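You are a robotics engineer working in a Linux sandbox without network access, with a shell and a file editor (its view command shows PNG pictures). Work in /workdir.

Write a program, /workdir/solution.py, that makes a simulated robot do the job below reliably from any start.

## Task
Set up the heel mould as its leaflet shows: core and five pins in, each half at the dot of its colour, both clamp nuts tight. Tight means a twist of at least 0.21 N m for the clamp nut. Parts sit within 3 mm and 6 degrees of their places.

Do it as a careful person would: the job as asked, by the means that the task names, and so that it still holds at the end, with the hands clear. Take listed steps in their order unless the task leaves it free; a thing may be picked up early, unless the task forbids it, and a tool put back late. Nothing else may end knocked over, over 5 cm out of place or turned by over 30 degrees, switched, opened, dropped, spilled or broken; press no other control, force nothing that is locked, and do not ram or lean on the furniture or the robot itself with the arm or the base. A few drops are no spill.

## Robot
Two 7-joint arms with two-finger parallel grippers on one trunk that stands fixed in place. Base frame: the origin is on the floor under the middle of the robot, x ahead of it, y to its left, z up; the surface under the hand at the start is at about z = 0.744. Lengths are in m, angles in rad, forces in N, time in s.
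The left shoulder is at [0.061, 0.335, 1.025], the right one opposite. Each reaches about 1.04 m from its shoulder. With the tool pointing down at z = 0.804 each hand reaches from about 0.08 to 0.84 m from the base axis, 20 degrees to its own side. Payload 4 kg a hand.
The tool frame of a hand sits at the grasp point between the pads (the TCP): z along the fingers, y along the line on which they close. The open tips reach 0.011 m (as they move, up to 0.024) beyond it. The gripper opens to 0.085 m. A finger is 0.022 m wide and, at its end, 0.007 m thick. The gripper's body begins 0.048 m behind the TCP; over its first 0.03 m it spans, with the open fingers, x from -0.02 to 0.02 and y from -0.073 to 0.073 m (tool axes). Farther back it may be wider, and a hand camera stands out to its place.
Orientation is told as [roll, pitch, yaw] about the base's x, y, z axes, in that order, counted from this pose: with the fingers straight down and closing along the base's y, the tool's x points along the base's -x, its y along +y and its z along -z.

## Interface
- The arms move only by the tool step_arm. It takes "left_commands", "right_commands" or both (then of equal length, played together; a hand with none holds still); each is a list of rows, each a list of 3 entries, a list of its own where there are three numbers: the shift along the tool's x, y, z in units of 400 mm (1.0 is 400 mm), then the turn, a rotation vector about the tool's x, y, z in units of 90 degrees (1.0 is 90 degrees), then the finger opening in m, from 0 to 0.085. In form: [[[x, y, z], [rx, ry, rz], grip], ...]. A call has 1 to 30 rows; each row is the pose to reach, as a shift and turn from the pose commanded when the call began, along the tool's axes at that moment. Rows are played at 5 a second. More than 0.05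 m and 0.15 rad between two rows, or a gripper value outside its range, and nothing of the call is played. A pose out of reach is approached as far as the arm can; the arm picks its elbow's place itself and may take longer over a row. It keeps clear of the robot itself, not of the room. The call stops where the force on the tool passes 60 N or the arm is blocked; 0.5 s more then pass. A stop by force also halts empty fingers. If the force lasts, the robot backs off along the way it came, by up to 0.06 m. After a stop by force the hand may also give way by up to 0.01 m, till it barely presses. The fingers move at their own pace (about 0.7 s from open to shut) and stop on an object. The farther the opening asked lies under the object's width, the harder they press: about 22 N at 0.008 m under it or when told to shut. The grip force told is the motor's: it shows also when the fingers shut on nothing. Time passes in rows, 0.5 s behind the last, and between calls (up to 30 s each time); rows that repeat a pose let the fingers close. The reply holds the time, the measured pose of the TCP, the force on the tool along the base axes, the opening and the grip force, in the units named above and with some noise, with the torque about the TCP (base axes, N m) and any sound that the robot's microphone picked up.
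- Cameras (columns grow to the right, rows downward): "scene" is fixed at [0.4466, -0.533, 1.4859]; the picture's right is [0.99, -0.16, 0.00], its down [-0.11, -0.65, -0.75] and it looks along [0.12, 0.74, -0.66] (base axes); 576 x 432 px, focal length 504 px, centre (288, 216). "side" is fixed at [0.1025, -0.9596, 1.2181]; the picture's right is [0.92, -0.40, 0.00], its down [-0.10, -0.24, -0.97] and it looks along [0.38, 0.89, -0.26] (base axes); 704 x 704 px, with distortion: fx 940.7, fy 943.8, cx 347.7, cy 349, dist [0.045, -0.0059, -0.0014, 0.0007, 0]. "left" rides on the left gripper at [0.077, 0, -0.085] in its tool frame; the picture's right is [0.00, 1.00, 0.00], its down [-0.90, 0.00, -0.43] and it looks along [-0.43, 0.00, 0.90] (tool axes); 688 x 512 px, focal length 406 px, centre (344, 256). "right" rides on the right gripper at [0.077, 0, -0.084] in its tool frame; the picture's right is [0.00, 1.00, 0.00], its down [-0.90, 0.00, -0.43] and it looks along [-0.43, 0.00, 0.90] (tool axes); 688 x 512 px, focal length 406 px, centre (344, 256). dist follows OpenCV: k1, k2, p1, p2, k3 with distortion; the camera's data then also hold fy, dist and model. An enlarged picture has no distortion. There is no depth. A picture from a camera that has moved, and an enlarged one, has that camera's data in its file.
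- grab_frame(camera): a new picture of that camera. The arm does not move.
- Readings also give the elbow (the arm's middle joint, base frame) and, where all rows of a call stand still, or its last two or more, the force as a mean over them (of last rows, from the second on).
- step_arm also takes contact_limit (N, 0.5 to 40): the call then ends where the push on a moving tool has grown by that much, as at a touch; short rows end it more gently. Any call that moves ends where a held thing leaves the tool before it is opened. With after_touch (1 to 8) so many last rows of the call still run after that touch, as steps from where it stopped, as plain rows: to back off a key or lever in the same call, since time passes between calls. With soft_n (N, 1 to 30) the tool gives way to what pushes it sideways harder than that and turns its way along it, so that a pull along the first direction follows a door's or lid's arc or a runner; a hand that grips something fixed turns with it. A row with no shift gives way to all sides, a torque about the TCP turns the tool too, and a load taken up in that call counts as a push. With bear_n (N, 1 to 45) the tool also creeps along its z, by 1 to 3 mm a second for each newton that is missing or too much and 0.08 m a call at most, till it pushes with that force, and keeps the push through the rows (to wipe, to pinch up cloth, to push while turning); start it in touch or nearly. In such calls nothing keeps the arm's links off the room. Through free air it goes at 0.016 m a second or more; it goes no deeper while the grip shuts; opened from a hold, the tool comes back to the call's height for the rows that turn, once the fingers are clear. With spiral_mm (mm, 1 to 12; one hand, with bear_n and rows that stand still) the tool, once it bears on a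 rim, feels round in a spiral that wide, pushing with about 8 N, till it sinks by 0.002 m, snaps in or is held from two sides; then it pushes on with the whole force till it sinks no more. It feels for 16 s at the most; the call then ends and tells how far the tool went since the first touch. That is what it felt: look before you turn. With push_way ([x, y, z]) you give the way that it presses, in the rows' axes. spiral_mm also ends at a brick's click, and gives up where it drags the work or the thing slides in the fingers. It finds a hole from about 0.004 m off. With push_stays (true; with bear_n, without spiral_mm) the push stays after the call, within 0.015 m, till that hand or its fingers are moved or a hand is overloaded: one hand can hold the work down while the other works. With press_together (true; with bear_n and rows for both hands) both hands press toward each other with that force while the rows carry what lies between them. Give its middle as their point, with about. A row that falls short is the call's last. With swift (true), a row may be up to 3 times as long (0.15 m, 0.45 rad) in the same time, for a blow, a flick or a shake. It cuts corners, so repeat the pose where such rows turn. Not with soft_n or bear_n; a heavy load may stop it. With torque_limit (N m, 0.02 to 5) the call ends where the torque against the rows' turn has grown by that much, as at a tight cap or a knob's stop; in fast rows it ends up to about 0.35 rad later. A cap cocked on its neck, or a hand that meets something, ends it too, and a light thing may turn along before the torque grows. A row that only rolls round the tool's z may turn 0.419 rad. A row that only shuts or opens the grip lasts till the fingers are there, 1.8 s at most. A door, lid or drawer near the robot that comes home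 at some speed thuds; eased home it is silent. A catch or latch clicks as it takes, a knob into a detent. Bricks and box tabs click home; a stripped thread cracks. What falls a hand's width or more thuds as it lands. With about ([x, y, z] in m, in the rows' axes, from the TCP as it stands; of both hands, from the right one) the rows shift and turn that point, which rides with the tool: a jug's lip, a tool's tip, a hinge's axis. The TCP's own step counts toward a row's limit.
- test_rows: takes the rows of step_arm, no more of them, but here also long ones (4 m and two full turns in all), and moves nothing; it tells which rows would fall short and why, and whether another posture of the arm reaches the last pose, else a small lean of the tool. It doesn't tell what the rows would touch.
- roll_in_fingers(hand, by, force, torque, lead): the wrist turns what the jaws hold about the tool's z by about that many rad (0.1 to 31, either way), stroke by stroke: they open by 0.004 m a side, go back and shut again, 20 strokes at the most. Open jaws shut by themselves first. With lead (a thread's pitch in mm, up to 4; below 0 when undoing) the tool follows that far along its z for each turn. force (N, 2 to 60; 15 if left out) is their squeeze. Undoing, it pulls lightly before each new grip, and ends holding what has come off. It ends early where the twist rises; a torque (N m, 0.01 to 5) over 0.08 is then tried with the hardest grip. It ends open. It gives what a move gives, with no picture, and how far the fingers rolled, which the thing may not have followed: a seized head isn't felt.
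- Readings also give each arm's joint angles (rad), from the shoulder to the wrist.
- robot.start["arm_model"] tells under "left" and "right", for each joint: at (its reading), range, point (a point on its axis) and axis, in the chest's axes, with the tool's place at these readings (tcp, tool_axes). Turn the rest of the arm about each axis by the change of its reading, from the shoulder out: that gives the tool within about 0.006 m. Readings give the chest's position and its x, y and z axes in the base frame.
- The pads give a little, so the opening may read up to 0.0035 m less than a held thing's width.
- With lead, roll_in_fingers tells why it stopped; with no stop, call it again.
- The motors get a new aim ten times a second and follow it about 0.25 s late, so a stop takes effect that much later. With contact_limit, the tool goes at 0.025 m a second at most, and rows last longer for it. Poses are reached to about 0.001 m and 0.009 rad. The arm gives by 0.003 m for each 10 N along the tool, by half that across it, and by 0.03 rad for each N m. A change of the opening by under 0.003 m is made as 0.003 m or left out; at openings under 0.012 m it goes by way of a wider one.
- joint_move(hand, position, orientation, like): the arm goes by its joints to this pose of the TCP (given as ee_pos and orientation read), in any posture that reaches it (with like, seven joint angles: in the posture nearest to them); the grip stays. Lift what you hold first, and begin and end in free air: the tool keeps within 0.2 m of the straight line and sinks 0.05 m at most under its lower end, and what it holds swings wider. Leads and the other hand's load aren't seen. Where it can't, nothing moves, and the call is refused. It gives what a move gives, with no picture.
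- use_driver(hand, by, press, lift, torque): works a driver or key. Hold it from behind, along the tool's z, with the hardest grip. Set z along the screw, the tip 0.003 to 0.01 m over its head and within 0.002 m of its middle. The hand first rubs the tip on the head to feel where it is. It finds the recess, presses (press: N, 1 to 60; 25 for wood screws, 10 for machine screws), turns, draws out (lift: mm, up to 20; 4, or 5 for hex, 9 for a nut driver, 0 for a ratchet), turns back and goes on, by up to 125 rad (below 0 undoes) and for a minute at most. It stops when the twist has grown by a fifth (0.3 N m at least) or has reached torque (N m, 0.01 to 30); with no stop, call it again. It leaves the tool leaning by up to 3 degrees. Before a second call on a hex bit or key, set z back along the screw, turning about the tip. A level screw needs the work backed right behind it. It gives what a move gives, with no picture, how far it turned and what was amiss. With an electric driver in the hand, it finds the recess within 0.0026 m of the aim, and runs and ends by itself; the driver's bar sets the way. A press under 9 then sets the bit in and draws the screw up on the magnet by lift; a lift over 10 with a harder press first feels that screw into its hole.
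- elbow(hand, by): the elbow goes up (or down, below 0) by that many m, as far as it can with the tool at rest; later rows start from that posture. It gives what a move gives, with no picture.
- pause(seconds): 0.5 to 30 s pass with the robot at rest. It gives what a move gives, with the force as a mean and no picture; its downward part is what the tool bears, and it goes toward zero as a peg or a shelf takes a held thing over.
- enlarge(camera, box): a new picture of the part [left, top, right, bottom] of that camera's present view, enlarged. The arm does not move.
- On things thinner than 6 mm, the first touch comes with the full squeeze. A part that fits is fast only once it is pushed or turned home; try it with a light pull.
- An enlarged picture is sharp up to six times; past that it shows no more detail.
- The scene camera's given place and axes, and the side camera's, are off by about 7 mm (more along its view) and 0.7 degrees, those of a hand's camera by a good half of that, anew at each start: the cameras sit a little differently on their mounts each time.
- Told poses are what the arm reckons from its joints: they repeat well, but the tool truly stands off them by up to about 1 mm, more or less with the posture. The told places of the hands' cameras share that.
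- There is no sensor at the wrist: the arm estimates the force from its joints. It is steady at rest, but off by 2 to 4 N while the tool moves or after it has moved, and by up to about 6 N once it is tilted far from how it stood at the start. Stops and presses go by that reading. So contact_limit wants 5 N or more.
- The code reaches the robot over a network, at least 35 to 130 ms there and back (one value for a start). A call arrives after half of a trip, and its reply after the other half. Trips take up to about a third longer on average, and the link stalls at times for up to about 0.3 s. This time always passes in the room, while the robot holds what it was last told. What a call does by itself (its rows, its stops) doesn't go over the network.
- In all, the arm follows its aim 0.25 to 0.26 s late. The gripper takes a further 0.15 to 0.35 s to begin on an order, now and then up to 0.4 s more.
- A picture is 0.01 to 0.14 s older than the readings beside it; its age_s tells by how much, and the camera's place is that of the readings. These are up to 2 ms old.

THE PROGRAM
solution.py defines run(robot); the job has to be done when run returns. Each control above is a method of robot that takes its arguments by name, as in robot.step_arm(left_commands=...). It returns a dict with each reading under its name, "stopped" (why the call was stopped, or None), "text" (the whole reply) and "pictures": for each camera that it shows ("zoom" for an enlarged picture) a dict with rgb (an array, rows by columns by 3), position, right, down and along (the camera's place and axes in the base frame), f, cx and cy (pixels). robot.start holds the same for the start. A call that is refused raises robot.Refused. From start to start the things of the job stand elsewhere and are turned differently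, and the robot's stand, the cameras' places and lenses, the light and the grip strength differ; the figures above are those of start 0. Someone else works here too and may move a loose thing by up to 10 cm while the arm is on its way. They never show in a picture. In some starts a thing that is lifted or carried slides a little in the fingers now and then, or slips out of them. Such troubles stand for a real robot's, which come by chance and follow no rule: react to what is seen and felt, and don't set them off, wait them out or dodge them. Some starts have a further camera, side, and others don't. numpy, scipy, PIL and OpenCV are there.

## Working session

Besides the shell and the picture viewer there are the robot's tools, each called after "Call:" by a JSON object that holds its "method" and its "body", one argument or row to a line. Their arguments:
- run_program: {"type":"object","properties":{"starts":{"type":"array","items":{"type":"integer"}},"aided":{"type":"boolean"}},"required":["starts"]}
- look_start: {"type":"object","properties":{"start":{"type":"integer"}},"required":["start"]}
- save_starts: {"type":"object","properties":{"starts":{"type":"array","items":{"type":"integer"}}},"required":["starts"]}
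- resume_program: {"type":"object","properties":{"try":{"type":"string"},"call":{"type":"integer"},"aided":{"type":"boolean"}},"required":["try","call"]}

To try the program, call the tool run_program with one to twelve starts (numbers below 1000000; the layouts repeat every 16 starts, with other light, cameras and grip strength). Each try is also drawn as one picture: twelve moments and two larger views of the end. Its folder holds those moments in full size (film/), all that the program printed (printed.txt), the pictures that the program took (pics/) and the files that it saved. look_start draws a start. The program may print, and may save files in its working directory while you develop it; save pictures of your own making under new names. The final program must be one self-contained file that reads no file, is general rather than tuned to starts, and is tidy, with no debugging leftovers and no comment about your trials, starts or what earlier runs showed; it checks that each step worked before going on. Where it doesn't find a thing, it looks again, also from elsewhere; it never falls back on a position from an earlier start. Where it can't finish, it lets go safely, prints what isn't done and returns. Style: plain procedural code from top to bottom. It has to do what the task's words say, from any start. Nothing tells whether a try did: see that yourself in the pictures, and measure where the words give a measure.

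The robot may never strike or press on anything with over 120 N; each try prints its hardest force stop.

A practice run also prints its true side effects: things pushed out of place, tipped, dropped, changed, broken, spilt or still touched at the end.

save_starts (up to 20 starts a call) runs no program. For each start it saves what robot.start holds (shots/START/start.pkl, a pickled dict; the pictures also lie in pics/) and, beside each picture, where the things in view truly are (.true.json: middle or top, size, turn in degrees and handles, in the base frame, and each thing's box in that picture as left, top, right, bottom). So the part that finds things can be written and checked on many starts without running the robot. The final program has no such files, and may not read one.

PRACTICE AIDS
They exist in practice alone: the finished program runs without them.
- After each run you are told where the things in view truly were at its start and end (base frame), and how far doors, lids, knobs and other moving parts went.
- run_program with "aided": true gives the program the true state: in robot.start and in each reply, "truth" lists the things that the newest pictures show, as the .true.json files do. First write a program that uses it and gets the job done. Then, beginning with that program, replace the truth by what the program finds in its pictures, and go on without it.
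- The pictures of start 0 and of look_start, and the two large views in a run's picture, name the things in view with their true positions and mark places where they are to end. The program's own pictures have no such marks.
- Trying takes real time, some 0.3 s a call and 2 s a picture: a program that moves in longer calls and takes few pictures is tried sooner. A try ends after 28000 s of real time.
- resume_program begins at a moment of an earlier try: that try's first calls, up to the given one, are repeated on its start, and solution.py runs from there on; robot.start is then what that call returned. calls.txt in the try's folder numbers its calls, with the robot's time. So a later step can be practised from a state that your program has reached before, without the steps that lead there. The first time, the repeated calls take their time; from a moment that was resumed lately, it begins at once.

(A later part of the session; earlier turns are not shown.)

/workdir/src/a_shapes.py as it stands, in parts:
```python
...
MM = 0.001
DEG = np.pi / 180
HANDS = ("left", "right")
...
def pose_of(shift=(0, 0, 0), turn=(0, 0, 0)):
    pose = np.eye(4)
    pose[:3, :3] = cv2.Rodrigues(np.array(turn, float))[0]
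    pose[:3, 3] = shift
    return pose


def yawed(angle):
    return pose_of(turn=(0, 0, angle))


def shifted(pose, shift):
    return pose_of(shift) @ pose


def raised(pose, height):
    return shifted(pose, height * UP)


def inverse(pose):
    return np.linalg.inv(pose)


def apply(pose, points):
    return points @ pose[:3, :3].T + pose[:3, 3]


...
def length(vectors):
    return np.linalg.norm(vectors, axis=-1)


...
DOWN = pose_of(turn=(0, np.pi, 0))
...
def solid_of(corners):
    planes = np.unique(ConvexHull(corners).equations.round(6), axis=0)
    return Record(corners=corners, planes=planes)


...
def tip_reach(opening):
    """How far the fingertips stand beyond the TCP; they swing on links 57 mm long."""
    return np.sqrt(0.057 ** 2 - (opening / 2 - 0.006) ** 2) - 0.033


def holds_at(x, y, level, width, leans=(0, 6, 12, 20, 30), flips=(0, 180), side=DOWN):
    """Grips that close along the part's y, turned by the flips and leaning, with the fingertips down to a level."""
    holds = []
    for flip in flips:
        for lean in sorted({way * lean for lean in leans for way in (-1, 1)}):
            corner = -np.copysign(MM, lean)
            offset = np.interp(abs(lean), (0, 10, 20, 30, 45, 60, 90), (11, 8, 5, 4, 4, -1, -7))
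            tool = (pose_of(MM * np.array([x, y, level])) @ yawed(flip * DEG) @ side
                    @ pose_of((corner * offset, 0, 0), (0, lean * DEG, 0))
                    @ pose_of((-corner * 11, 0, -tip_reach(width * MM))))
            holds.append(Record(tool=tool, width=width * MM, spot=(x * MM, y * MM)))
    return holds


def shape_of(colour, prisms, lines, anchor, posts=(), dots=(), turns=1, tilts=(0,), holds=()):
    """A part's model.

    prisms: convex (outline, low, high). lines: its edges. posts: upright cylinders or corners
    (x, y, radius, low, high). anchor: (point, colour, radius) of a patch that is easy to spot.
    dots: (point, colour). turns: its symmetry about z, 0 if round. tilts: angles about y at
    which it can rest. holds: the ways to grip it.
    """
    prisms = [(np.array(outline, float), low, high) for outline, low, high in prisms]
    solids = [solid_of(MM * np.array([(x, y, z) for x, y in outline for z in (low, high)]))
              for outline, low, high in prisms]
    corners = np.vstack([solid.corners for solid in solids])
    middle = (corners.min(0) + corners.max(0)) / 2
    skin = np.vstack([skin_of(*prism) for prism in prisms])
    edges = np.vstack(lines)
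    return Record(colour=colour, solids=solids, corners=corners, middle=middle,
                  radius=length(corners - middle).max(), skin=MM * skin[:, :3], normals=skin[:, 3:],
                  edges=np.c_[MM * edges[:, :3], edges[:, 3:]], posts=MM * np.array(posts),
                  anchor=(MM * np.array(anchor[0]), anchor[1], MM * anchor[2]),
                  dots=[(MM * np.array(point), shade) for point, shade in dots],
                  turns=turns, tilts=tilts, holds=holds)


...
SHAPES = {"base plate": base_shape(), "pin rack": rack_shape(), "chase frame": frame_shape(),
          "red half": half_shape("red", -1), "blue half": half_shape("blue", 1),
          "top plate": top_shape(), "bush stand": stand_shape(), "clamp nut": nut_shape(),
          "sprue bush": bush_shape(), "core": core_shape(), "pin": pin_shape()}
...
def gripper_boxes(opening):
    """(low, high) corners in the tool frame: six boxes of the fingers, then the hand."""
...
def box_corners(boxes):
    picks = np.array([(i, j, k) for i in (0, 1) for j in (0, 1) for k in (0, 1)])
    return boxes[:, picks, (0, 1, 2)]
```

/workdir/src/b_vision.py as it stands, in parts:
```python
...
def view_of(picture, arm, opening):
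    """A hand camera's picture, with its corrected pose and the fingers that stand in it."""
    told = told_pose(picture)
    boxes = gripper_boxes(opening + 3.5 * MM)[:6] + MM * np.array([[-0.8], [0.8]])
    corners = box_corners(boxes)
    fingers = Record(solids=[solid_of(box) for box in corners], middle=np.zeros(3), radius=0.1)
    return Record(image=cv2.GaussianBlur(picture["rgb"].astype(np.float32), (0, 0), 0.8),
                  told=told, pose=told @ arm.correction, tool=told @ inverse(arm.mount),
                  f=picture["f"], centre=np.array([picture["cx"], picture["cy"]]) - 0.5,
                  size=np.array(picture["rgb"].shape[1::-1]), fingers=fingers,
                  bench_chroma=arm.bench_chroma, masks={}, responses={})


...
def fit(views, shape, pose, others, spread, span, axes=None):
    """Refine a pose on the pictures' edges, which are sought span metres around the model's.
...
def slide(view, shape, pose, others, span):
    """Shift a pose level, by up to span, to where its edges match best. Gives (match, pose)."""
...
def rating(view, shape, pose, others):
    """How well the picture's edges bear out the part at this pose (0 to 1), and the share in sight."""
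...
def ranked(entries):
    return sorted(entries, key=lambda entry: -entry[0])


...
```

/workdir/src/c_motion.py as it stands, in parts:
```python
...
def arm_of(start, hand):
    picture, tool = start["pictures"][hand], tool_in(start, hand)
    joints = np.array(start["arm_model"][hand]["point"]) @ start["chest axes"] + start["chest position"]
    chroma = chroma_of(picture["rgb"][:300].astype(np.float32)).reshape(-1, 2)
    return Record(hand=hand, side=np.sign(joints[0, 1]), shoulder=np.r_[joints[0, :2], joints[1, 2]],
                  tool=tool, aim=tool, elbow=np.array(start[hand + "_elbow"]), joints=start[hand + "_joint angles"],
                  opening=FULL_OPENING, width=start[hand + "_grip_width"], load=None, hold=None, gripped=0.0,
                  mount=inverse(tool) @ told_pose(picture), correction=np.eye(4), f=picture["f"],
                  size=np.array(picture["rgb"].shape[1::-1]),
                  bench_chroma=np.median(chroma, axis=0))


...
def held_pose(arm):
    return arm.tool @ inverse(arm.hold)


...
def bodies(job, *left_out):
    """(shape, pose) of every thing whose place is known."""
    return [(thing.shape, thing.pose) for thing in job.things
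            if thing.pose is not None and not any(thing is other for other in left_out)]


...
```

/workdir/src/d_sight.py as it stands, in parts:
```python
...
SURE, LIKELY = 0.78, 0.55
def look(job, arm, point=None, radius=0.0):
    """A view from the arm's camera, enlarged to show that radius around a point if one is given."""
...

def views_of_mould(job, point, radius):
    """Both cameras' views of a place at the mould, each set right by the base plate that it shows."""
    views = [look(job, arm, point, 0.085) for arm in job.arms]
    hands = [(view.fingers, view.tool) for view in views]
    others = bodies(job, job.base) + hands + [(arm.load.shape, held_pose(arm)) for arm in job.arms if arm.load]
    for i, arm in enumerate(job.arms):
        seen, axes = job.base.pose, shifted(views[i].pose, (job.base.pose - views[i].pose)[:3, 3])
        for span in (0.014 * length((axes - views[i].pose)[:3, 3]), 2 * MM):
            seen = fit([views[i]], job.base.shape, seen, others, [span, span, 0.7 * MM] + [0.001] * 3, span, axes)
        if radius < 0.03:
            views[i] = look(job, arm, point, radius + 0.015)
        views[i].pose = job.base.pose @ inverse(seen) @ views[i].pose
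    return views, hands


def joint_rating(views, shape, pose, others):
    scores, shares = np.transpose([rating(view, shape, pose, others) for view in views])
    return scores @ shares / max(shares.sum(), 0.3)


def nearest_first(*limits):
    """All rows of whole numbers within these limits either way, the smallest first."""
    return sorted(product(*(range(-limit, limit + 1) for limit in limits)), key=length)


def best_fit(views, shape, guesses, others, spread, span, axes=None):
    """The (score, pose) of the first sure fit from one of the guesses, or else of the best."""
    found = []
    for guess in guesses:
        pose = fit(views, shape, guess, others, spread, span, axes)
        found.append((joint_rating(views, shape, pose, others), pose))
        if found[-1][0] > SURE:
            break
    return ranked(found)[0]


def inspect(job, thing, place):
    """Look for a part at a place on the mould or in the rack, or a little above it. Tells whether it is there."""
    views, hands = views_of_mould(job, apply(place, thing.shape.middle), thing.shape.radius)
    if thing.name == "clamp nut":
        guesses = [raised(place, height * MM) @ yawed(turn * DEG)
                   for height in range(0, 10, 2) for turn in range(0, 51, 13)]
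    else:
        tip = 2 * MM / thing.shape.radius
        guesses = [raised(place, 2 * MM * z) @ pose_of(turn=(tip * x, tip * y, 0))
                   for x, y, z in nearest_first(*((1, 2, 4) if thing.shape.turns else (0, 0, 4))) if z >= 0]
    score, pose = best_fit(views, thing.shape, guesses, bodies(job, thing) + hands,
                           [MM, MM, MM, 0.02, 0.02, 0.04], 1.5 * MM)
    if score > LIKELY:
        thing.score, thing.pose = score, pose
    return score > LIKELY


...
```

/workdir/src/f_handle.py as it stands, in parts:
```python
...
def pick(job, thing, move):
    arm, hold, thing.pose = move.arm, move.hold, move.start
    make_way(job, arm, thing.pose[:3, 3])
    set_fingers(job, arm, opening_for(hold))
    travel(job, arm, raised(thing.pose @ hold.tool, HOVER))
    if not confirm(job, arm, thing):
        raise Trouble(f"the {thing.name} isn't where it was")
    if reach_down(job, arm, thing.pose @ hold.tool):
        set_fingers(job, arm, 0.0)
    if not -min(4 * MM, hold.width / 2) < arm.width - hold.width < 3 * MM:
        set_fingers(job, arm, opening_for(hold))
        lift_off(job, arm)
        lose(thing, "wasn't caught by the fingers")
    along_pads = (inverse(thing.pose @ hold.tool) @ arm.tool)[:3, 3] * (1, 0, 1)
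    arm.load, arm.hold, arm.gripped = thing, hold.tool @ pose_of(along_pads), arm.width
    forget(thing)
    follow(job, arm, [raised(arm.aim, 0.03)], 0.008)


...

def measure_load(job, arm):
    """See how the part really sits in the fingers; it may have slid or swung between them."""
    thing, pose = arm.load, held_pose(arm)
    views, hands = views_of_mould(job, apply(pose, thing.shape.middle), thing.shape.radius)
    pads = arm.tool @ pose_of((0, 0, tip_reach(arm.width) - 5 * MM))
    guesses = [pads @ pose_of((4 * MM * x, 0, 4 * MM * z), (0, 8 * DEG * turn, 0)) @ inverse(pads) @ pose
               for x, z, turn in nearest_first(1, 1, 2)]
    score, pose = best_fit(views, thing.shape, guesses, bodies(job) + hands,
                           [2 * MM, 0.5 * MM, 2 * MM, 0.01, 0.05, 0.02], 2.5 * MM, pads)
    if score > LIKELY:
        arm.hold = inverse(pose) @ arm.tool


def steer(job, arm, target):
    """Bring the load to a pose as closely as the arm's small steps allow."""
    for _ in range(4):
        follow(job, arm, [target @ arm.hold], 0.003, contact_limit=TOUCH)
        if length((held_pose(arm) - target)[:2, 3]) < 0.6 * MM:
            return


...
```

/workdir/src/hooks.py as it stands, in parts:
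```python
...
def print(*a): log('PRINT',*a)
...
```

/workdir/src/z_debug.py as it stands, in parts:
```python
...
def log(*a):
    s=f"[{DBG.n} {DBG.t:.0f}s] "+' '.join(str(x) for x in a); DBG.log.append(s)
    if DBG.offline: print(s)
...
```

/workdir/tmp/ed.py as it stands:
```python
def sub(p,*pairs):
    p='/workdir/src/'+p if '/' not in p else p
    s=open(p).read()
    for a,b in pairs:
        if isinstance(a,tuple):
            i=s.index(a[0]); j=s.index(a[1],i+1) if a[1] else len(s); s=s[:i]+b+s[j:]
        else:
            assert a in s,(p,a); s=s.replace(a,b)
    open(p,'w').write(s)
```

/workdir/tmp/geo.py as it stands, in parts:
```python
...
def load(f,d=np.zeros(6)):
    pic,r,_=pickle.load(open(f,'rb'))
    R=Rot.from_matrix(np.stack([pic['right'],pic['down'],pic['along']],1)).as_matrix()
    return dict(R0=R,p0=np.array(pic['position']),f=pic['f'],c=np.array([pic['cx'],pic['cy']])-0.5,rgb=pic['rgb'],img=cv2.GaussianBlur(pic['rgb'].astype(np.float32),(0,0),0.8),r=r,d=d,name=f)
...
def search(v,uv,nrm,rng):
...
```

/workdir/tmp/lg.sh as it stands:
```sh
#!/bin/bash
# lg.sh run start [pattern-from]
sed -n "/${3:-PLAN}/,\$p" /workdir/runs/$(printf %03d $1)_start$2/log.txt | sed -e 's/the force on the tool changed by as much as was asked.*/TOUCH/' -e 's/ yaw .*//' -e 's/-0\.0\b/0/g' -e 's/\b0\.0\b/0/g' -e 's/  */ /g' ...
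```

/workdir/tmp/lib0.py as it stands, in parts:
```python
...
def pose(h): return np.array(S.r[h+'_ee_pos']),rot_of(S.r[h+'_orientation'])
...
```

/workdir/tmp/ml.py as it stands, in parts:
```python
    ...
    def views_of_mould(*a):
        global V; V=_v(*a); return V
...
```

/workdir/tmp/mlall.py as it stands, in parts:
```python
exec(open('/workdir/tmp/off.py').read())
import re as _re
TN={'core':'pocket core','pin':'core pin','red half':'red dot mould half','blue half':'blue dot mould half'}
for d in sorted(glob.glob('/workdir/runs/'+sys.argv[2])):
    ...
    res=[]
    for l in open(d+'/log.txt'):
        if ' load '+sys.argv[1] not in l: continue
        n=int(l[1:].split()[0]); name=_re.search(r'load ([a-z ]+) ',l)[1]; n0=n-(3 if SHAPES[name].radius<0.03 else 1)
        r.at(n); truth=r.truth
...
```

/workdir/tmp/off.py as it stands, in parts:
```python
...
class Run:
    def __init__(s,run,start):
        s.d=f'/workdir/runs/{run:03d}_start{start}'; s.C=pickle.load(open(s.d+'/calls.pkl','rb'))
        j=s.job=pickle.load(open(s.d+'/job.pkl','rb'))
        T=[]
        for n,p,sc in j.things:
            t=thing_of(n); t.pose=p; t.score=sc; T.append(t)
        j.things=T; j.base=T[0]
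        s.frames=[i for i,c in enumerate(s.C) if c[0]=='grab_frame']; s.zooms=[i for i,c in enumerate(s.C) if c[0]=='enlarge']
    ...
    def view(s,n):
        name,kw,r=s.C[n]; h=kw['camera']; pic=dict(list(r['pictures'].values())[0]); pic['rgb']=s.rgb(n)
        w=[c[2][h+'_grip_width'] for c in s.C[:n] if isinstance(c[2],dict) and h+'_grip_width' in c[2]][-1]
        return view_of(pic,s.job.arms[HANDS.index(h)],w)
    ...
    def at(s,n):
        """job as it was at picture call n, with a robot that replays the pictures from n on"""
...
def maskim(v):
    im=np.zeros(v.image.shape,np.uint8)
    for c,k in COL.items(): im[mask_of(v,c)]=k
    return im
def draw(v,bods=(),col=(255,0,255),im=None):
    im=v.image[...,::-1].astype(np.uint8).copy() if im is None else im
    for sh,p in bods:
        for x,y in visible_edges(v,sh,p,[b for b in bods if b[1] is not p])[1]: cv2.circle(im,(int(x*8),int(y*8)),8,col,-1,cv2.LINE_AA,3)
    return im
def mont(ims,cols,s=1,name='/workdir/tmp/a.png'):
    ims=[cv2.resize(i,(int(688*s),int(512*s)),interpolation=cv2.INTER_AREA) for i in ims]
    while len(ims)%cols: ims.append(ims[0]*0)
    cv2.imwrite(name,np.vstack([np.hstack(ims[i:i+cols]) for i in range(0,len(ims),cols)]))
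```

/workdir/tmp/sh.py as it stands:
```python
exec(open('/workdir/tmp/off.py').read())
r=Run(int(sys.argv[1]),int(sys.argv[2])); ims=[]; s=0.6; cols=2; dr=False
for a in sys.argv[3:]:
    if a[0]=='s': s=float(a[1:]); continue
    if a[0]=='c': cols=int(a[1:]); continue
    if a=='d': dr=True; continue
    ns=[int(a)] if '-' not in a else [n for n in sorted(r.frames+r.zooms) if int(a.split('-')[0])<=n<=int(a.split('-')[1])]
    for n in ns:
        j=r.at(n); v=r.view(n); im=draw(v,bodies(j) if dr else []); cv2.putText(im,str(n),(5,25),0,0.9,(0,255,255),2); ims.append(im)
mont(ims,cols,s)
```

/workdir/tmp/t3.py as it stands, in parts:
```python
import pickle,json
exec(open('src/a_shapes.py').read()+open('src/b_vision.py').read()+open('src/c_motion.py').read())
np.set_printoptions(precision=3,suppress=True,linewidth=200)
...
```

```bash
cd /workdir && export OMP_NUM_THREADS=1 OPENBLAS_NUM_THREADS=1 && cat > tmp/mlset.py <<'E'
exec(open('/workdir/tmp/off.py').read())
import re as _re
TN={'core':'pocket core','pin':'core pin','red half':'red dot mould half','blue half':'blue dot mould half'}
S=[]
for d in sorted(glob.glob('/workdir/runs/'+sys.argv[1])):
    run,st=int(d.split('/')[-1][:3]),int(d.split('start')[1])
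    try: r=Run(run,st)
    except Exception as e: continue
    S=[]
    for l in open(d+'/log.txt'):
        if ' load ' not in l: continue
        n=int(l[1:].split()[0]); name=_re.search(r'load ([a-z ]+) ',l)[1]; n0=n-(3 if SHAPES[name].radius<0.03 else 1)
        r.at(n); truth=r.truth
        j=r.at(n0); k=[a.load is not None for a in j.arms].index(True); arm=j.arms[k]; p0=held_pose(arm); m=apply(p0,arm.load.shape.middle)
        views,hands=views_of_mould(j,m,arm.load.shape.radius)
        for v in views: v.image=v.image.astype(np.float16)
        T=min(truth[TN.get(name,name)],key=lambda t:length(m-t['centre'])) if truth else None
        S.append(Record(run=run,st=st,n=n0,name=name,views=views,k=k,p0=p0,tool=arm.tool,width=arm.width,corr=arm.correction,T=T,others=[(t.name,t.pose) for t in j.things if t.pose is not None]))
    pickle.dump(S,open(f'/workdir/tmp/ml_{run}_{st}.pkl','wb'))
E
python3 tmp/mlset.py '01[567]_*'; cat > tmp/mlv.py <<'E'
exec(open('/workdir/tmp/off.py').read())
C=[c for f in sorted(glob.glob('/workdir/tmp/ml_*.pkl')) for c in pickle.load(open(f,'rb')) if c.name=='pin']
for c in C:
    for v in c.views: v.image=v.image.astype(np.float32); v.tool0=v.tool
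def trial(inner,follow_,ys,bonus,show=False):
    E={}
    for c in C:
        own=c.views[c.k]; fix=own.pose@inverse(own.told@c.corr) if follow_ else np.eye(4)
        own.tool=fix@own.tool0
        own.fingers.solids=[solid_of(b) for b in box_corners(gripper_boxes(c.width+2*(0.8-inner)*MM)[:6]+MM*np.array([[-0.8],[0.8]]))]
        h=inverse(c.tool)@c.p0; h[1,3]-=apply(h,np.array([0,0,.025]))[1]; pose=own.tool@h
        pads=own.tool@pose_of((0,0,tip_reach(c.width)-5*MM)); sh=SHAPES['pin']
        o=[(SHAPES[n],p) for n,p in c.others]+[(v.fingers,v.tool) for v in c.views]
        p=fit(c.views,sh,pose,o,[2*MM,ys*MM,2*MM,.01,.05,.02],bonus*MM,pads); s=joint_rating(c.views,sh,p,o)
        E.setdefault((c.run,c.st),[]).append((c.n,s,*(apply(p,sh.middle)-c.T['centre'])*1e3,np.arccos(p[2,2])/DEG-c.T['tilt'],apply(inverse(own.tool)@p,np.array([0,0,.025]))[1]*1e3))
    A=[]
    for k,e in E.items():
        e=np.array(e); e[:,2:5]-=np.median(e[:,2:5],0); A.append(np.c_[np.tile(k,(len(e),1)),e])
    A=np.vstack(A); bad=(length(A[:,4:7])>1.3)|(abs(A[:,7])>3)
    print(inner,follow_,ys,bonus,'bad',bad.sum(),'of',len(A),'rms good',np.sqrt((A[~bad,4:9]**2).mean(0)).round(2),'score good',np.percentile(A[~bad,3],[0,10,50]).round(2))
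    if show: print(A[bad].round(2))
if __name__=='__main__':
  for inner in (0.8,0.5):
    for f in (0,1):
        for ys in (1,.4): trial(inner,f,ys,2.5)
E
python3 tmp/mlv.py
```

```text
0.8 0 1 2.5 bad 11 of 90 rms good [0.3  0.33 0.29 0.75 0.54] score good [0.67 0.79 0.88]
0.8 0 0.4 2.5 bad 11 of 90 rms good [0.28 0.32 0.29 0.69 0.44] score good [0.67 0.8  0.88]
0.8 1 1 2.5 bad 9 of 90 rms good [0.29 0.32 0.29 0.72 0.29] score good [0.65 0.8  0.89]
0.8 1 0.4 2.5 bad 8 of 90 rms good [0.29 0.32 0.31 0.62 0.24] score good [0.62 0.78 0.89]
0.5 0 1 2.5 bad 8 of 90 rms good [0.31 0.36 0.31 0.81 0.63] score good [0.66 0.78 0.86]
0.5 0 0.4 2.5 bad 9 of 90 rms good [0.3  0.36 0.31 0.69 0.54] score good [0.63 0.76 0.86]
0.5 1 1 2.5 bad 8 of 90 rms good [0.31 0.36 0.33 0.81 0.43] score good [0.65 0.81 0.87]
0.5 1 0.4 2.5 bad 8 of 90 rms good [0.29 0.33 0.32 0.65 0.34] score good [0.64 0.78 0.87]
```

```bash
cd /workdir && export OMP_NUM_THREADS=1 OPENBLAS_NUM_THREADS=1 && cat > tmp/x.py <<'E'
__name__='x'
exec(open('/workdir/tmp/mlv.py').read())
trial(0.5,1,0.3,2.5,True)
trial(0.5,1,0.3,1.5,True)
E
python3 tmp/x.py
```

```text
0.5 1 0.3 2.5 bad 8 of 90 rms good [0.29 0.33 0.32 0.65 0.29] score good [0.65 0.8  0.88]
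[[ 17.    10.   154.     0.78  -0.4   -2.66   4.73  -0.56  -0.56]
 [ 17.    15.   121.     0.41  -3.8   -0.    -0.63   0.39  -0.1 ]
 [ 17.    16.    93.     0.78   0.26   0.25  -1.5   -7.84   0.72]
 [ 17.    16.   133.     0.84   0.05  -1.3   -0.15  -4.8   -0.09]
 [ 17.    16.   148.     0.39   4.16  -1.47  -0.54  -0.6    0.01]
 [ 17.    16.   210.     0.69  -0.1   -1.15   1.85  -7.34   0.07]
 [ 17.    16.   218.     0.61  -0.18   0.49  -0.47  -6.58   0.12]
 [ 17.    16.   226.     0.72  -1.06   1.48   2.04  -2.9    0.07]]
0.5 1 0.3 1.5 bad 11 of 90 rms good [0.29 0.35 0.34 0.62 0.3 ] score good [0.66 0.78 0.87]
[[ 17.    10.   154.     0.78  -0.42  -2.67   4.74  -0.6   -0.55]
 [ 17.    12.   197.     0.43   2.68  -0.49   0.48   0.29   0.19]
 [ 17.    12.   204.     0.85  -0.85  -0.22   0.07   3.11   0.11]
 [ 17.    15.   121.     0.44  -2.97   0.     0.     1.33  -0.08]
 [ 17.    16.    93.     0.68   0.17   0.53  -0.86  -7.38   0.61]
 [ 17.    16.   123.     0.67  -0.42   1.5    1.25  -4.62   0.72]
 [ 17.    16.   133.     0.68   0.    -0.92   0.71  -4.59  -0.08]
 [ 17.    16.   148.     0.46   3.98  -1.64  -0.23  -1.61   0.01]
 [ 17.    16.   210.     0.61  -0.56   0.13   3.54  -6.52   0.07]
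 [ 17.    16.   218.     0.63  -0.2    0.76  -0.02  -5.87   0.13]
 [ 17.    16.   226.     0.74  -0.95   1.28   1.72  -2.87   0.06]]
```

```bash
cd /workdir && export OMP_NUM_THREADS=1 OPENBLAS_NUM_THREADS=1 && cat > tmp/e.py <<'E'
exec(open('/workdir/tmp/ed.py').read())
sub('b_vision.py',('gripper_boxes(opening + 3.5 * MM)[:6] + MM','gripper_boxes(opening + 0.6 * MM)[:6] + MM'))
sub('d_sight.py',(('def views_of_mould','def joint_rating'),'''def fingers_in(views):
    return [(view.fingers, view.tool) for view in views]


def views_of_mould(job, point, radius):
    """Both cameras' views of a place at the mould, each set right by the base plate that it shows."""
    views = [look(job, arm, point, 0.085) for arm in job.arms]
    loads = [(arm.load.shape, held_pose(arm)) for arm in job.arms if arm.load is not None]
    others = bodies(job, job.base) + fingers_in(views) + loads
    for i, arm in enumerate(job.arms):
        sight = (job.base.pose - views[i].pose)[:3, 3]
        seen, axes = job.base.pose, shifted(views[i].pose, sight)
        for span in (0.014 * length(sight), 2 * MM):
            seen = fit([views[i]], job.base.shape, seen, others, [span, span, 0.7 * MM] + [0.001] * 3, span, axes)
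        if radius < 0.03:
            views[i] = look(job, arm, point, radius + 0.015)
        views[i].pose, views[i].tool = job.base.pose @ inverse(seen) @ [views[i].pose, views[i].tool]
    return views


'''),(('def best_fit','def inspect'),'''def best_fit(views, shape, guesses, others, spread, span, axes=None):
    """The (score, pose) of the fit from the first guess, unless that is in doubt and another is clearly better."""
    found, others = [], others + fingers_in(views)
    for guess in guesses:
        pose = fit(views, shape, guess, others, spread, span, axes)
        found.append((joint_rating(views, shape, pose, others), pose))
        if found[-1][0] > SURE + 0.1 * (len(found) > 1):
            break
    return max(found, key=lambda entry: entry[0] + 0.08 * (entry is found[0]))


'''),('views, hands = views_of_mould','views = views_of_mould'),('''bodies(job, thing) + hands,
                           [MM''','bodies(job, thing), [MM'))
sub('f_handle.py',(('def measure_load','def steer'),'''def measure_load(job, arm):
    """See how the part really sits in the fingers; it may have slid or swung between them."""
    thing, pose = arm.load, held_pose(arm)
    views = views_of_mould(job, apply(pose, thing.shape.middle), thing.shape.radius)
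    pads = views[HANDS.index(arm.hand)].tool @ pose_of((0, 0, tip_reach(arm.width) - 5 * MM))
    pose = shifted(pose, -pads[:3, 1] * (inverse(pads) @ pose @ arm.grip.tool)[1, 3])
    guesses = [pads @ pose_of((4 * MM * x, 0, 4 * MM * z), (0, 8 * DEG * turn, 0)) @ inverse(pads) @ pose
               for x, z, turn in nearest_first(1, 1, 2)]
    score, pose = best_fit(views, thing.shape, guesses, bodies(job),
                           [2 * MM, 0.4 * MM, 2 * MM, 0.01, 0.05, 0.02], 2.5 * MM, pads)
    if score > LIKELY:
        arm.hold = inverse(pose) @ arm.tool


'''),('arm.load, arm.hold, arm.gripped = thing, hold.tool @ pose_of(along_pads), arm.width','arm.load, arm.grip, arm.gripped = thing, hold, arm.width\n    arm.hold = hold.tool @ pose_of(along_pads)'))
sub('c_motion.py',('load=None, hold=None, gripped=0.0,','\n                  load=None, grip=None, hold=None, gripped=0.0,'),('_grip_width"], \n','_grip_width"],\n'))
E
python3 tmp/e.py; python3 tmp/sh.py 17 13 14-23 d s0.5 c2
```

```text
(no output)
```

View /workdir/tmp/a.png

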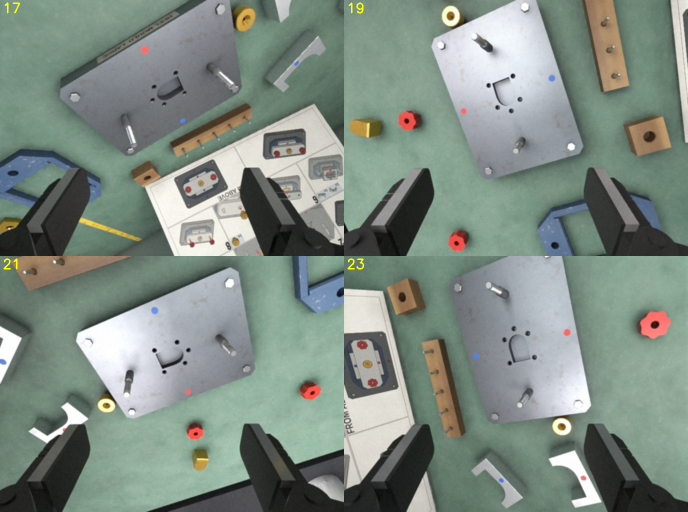

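```bash
cd /workdir && export OMP_NUM_THREADS=1 OPENBLAS_NUM_THREADS=1 && grep -h "cal " runs/017_start13/log.txt; cat > tmp/x.py <<'E'
exec(open('/workdir/tmp/off.py').read())
for d in sorted(glob.glob('/workdir/runs/01[567]_*')):
  run,st=int(d.split('/')[-1][:3]),int(d.split('start')[1])
  try: r=Run(run,st)
  except Exception as e: continue
  ends=[int(l[1:].split()[0]) for l in open(d+'/log.txt') if ' cal ' in l or "make out" in l][:2]
  ns=[n for e in ends for n in [k for k in r.frames if k<=e][-4:]]
  out=[]
  for n in ns:
    j=r.at(n); v=r.view(n); sh=j.base.shape
    pose=slide(v,sh,j.base.pose,[],0.025)[1]; s0=length((pose-j.base.pose)[:3,3])*1e3
    for span in (6*MM,2*MM): pose=fit([v],sh,pose,[],[0.01]*3+[0.02]*3,span)
    a=rating(v,sh,pose,[])[0]
    pose=ranked(slide(v,sh,raised(j.base.pose,h),[],0.04) for h in (-0.024,-0.012,0,0.012,0.024))[0][1]; dz=(pose-j.base.pose)[2,3]*1e3
    for span in (6*MM,2*MM): pose=fit([v],sh,pose,[],[0.01]*3+[0.02]*3,span)
    out.append(f'{s0:.0f},{dz:.0f}:{a:.2f}>{rating(v,sh,pose,[])[0]:.2f}')
  print(run,st,*out)
E
python3 tmp/x.py
```

```text
[12 36s] cal left (560.2 -112.3 761.6 | 0.0 0.0 -90.4) (1.1 -2.6 -10.6 | 0.4 -0.3 -0.4)
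[33 93s] cal left (560.4 -112.3 761.3 | -0.0 -0.0 -90.4) (0.9 -2.6 -10.3 | 0.4 -0.2 -0.4)
[44 128s] cal right (560.4 -112.6 761.6 | -0.0 -0.0 -90.4) (3.2 -1.6 6.3 | -0.3 0.2 -0.0)
15 1 11,-12:0.94>0.94 8,0:1.00>1.00 5,0:1.00>1.00 0,0:0.97>0.97 16,-12:0.82>0.82 11,0:0.94>0.94 6,0:0.81>0.81 4,0:0.85>0.85
15 3 7,-12:0.92>0.92 5,0:0.86>0.86 8,0:0.84>0.84 4,0:0.87>0.87 0,-12:0.89>0.88 4,0:0.98>0.98 4,0:0.97>0.97 4,0:0.97>0.97
15 5 7,-12:0.88>0.89 4,0:0.96>0.96 3,0:0.84>0.84 4,0:0.95>0.95 0,12:0.79>0.78 0,12:0.98>0.98 5,12:0.90>0.90 4,12:0.93>0.93
15 8 10,-12:0.92>0.92 5,0:1.00>1.00 4,0:0.99>0.99 5,0:0.95>0.95 5,24:0.88>0.88 5,12:0.99>0.99 4,12:0.95>0.95 4,12:0.97>0.97
15 9 7,-12:0.89>0.91 8,0:1.00>1.00 8,0:0.99>0.99 4,0:0.98>0.98 4,-12:0.84>0.83 4,-12:0.97>0.97 10,0:0.94>0.94 8,0:0.98>0.98
16 0 11,-12:0.92>0.91 15,-12:1.00>1.00 14,-12:0.97>0.97 4,0:0.96>0.96 7,24:0.85>0.40 12,0:0.99>0.99 9,0:1.00>1.00 9,12:0.96>0.96
16 11 9,-12:0.92>0.92 4,0:1.00>1.00 3,0:1.00>1.00 4,0:0.94>0.94 14,-12:0.86>0.86 11,0:0.98>0.98 5,0:0.98>0.98 12,-12:0.98>0.97
16 14 9,-12:0.94>0.93 8,0:0.99>0.99 9,0:0.99>0.99 4,0:0.94>0.94 0,12:0.79>0.79 5,0:0.92>0.92 9,0:0.80>0.80 0,0:0.86>0.86
16 2 9,24:0.92>0.46 0,0:1.00>1.00 6,0:1.00>1.00 12,0:0.93>0.93 5,-12:0.84>0.84 8,0:0.98>0.98 9,0:0.99>0.99 7,0:0.96>0.96
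16 6 5,0:0.94>0.94 7,0:0.99>0.99 6,0:0.98>0.98 4,0:0.96>0.96 5,-12:0.88>0.88 4,0:0.99>0.99 5,0:0.99>0.99 8,0:0.97>0.97
16 7 5,-12:0.91>0.91 0,0:1.00>1.00 4,0:1.00>1.00 0,0:0.97>0.97 10,-12:0.84>0.85 7,0:1.00>1.00 9,0:0.87>0.87 4,0:0.95>0.95
17 10 9,0:0.93>0.93 14,-12:0.99>0.99 11,-12:0.91>0.92 0,0:0.92>0.92 9,-12:0.85>0.85 9,-12:0.98>0.98 5,-12:0.89>0.89 4,0:0.96>0.96
17 12 0,0:0.97>0.97 4,0:1.00>1.00 3,0:1.00>1.00 0,0:0.94>0.94 0,-12:0.87>0.86 4,-12:0.98>0.98 4,-12:0.95>0.95 0,0:0.94>0.94
17 13 14,0:0.91>0.91 15,0:1.00>1.00 13,-12:0.98>0.98 4,0:0.96>0.96 27,24:0.18>0.48 16,12:1.00>1.00 12,12:0.91>0.91 8,24:0.39>0.94
17 15 0,-12:0.92>0.92 0,0:1.00>1.00 0,0:1.00>1.00 0,0:0.96>0.96 4,-12:0.87>0.87 0,0:0.99>0.99 3,0:1.00>1.00 4,0:0.99>0.99
17 16 5,0:0.89>0.89 8,0:0.99>0.99 9,12:0.98>0.98 0,0:0.97>0.97 17,-12:0.41>0.85 0,-12:1.00>1.00 9,-12:1.00>1.00 5,-12:0.99>0.99
17 8 10,-12:0.92>0.93 5,0:1.00>1.00 7,0:0.97>0.97 5,0:0.95>0.95 5,24:0.87>0.87 5,12:0.99>0.99 4,12:0.95>0.95 6,12:0.97>0.97
```

```bash
cd /workdir && export OMP_NUM_THREADS=1 OPENBLAS_NUM_THREADS=1 && grep -n "last_seen" src/*.py; tmp/lg.sh 16 0 slipped 200 | head -8; python3 - <<'E'
exec(open('/workdir/tmp/off.py').read())
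r=Run(16,0)
print([n for n in sorted(r.frames+r.zooms) if 120<n<160])
E
```

```text
src/c_motion.py:64:        thing.last_seen, thing.pose, thing.score = middle_of(thing), None, 0.0
src/d_sight.py:235:    if thing.last_seen is not None:
src/d_sight.py:236:        if length(thing.last_seen[:2] - goal[:2, 3]) < 0.04:
src/d_sight.py:241:        look_around(job, thing.last_seen)
src/g_job.py:6:    return Record(name=name, shape=SHAPES[name], pose=None, score=0.0, last_seen=None,
src/hooks.py:27:wrap('seek',lambda r,job,t,s:log(' SOUGHT',t.name,round(t.score,2),P(t.pose),ERR(t)),lambda job,t,s:log(' SEEK',t.name,t.last_seen is not None and np.round((t.last_seen-job.floor*UP)*1e3)))
[125 206s] PRINT Setback: the pin slipped out of the fingers.
[125 206s] SEEK pin [698. 110. 111.]
[128 215s] again pin rack 0.92 (0.1 0.3 0 | 0 0 0.3) 
[129 215s] again sprue bush 0.84 (-0.1 0 -0.3 | -0.1 0 0.1) err [-0.5 0.5 0.4] tilt 61
[135 222s] inspect pin False 0.17 (0 0.4 1.0 | -0.1 0.2 0) err [-0.1 -0. 1.6] tilt 0
[139 222s] inspect pin False 0.13 (0.6 -0.4 6.5 | -0.3 0.7 0) err [-0.2 0.7 7.1] tilt 0
[143 222s] inspect pin True 0.9 (-0.1 -0.3 -0.2 | 0.6 0.3 0) err [ 0.3 -0.1 0.4] tilt 0
[147 222s] inspect pin True 0.96 (0 -0.3 -0.2 | 0.6 0.2 0) err [ 0.5 -0.1 0.4] tilt 0
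[121, 128, 129, 130, 132, 133, 134, 135, 136, 137, 138, 139, 140, 141, 142, 143, 144, 145, 146, 147, 148, 149, 150, 151, 154, 156, 159]
```

```bash
cd /workdir && export OMP_NUM_THREADS=1 OPENBLAS_NUM_THREADS=1 && python3 - <<'E'
exec(open('/workdir/tmp/off.py').read())
r=Run(16,0)
ims=[]
for n in (128,130):
    r.at(n); v=r.view(n); ims+=[draw(v),maskim(v)]
mont(ims,2,0.8)
E
```

```text
(no output)
```

View /workdir/tmp/a.png

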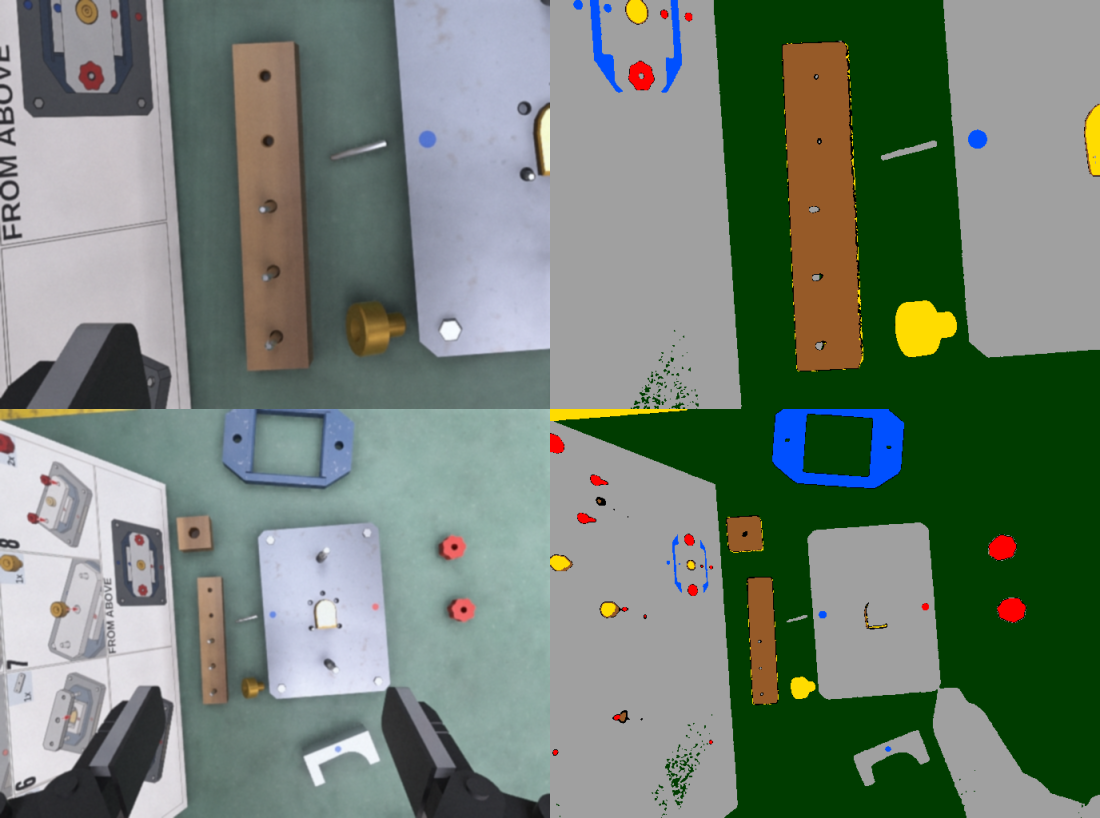

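```bash
cd /workdir && export OMP_NUM_THREADS=1 OPENBLAS_NUM_THREADS=1 && cat > tmp/e.py <<'E'
exec(open('/workdir/tmp/ed.py').read())
sub('a_shapes.py',
(('def holds_at','def shape_of'),'''def holds_at(x, y, level, width, leans=(0, 6, 12, 20, 30), flips=(0, 180), side=DOWN, aside=None):
    """Grips that close along the part's y, turned by the flips and leaning either way.

    The fingertips' leading corner comes down to the level, so far aside of (x, y).
    """
    holds = []
    for flip in flips:
        for lean in sorted({way * lean for lean in leans for way in (-1, 1)}):
            corner = -np.copysign(MM, lean)
            offset = aside or np.interp(abs(lean), (0, 10, 20, 30, 45, 60, 90), (11, 8, 5, 4, 4, -1, -7))
            tool = (pose_of(MM * np.array([x, y, level])) @ yawed(flip * DEG) @ side
                    @ pose_of((corner * offset, 0, 0), (0, lean * DEG, 0))
                    @ pose_of((-corner * 11, 0, -tip_reach(width * MM))))
            holds.append(Record(tool=tool, width=width * MM, spot=(x * MM, y * MM)))
    return holds


'''))
E
python3 tmp/e.py; python3 - <<'E'
exec(open('/workdir/tmp/off.py').read())
for lean,aside in ((45,4),(45,14.1),(90,-7),(90,-1.5)):
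  for h in holds_at(0,0,10,4,(lean,),(0,),aside=aside):
    t=tip_reach(.004); print(lean,aside,'z',h.tool[:3,2],'corners',(apply(h.tool,np.array([[.011,0,t],[-.011,0,t]]))*1e3).ravel())
E
```

```text
45 4 z [ 0.707  0.    -0.707] corners [-4.     0.    10.    11.556  0.    25.556]
45 4 z [-0.707  0.    -0.707] corners [-11.556   0.     25.556   4.      0.     10.   ]
45 14.1 z [ 0.707  0.    -0.707] corners [-14.1     0.     10.      1.456   0.     25.556]
45 14.1 z [-0.707  0.    -0.707] corners [-1.456  0.    25.556 14.1    0.    10.   ]
90 -7 z [1. 0. 0.] corners [ 7.  0. 10.  7.  0. 32.]
90 -7 z [-1.  0. -0.] corners [-7.  0. 32. -7.  0. 10.]
90 -1.5 z [1. 0. 0.] corners [ 1.5  0.  10.   1.5  0.  32. ]
90 -1.5 z [-1.  0. -0.] corners [-1.5  0.  32.  -1.5  0.  10. ]
```

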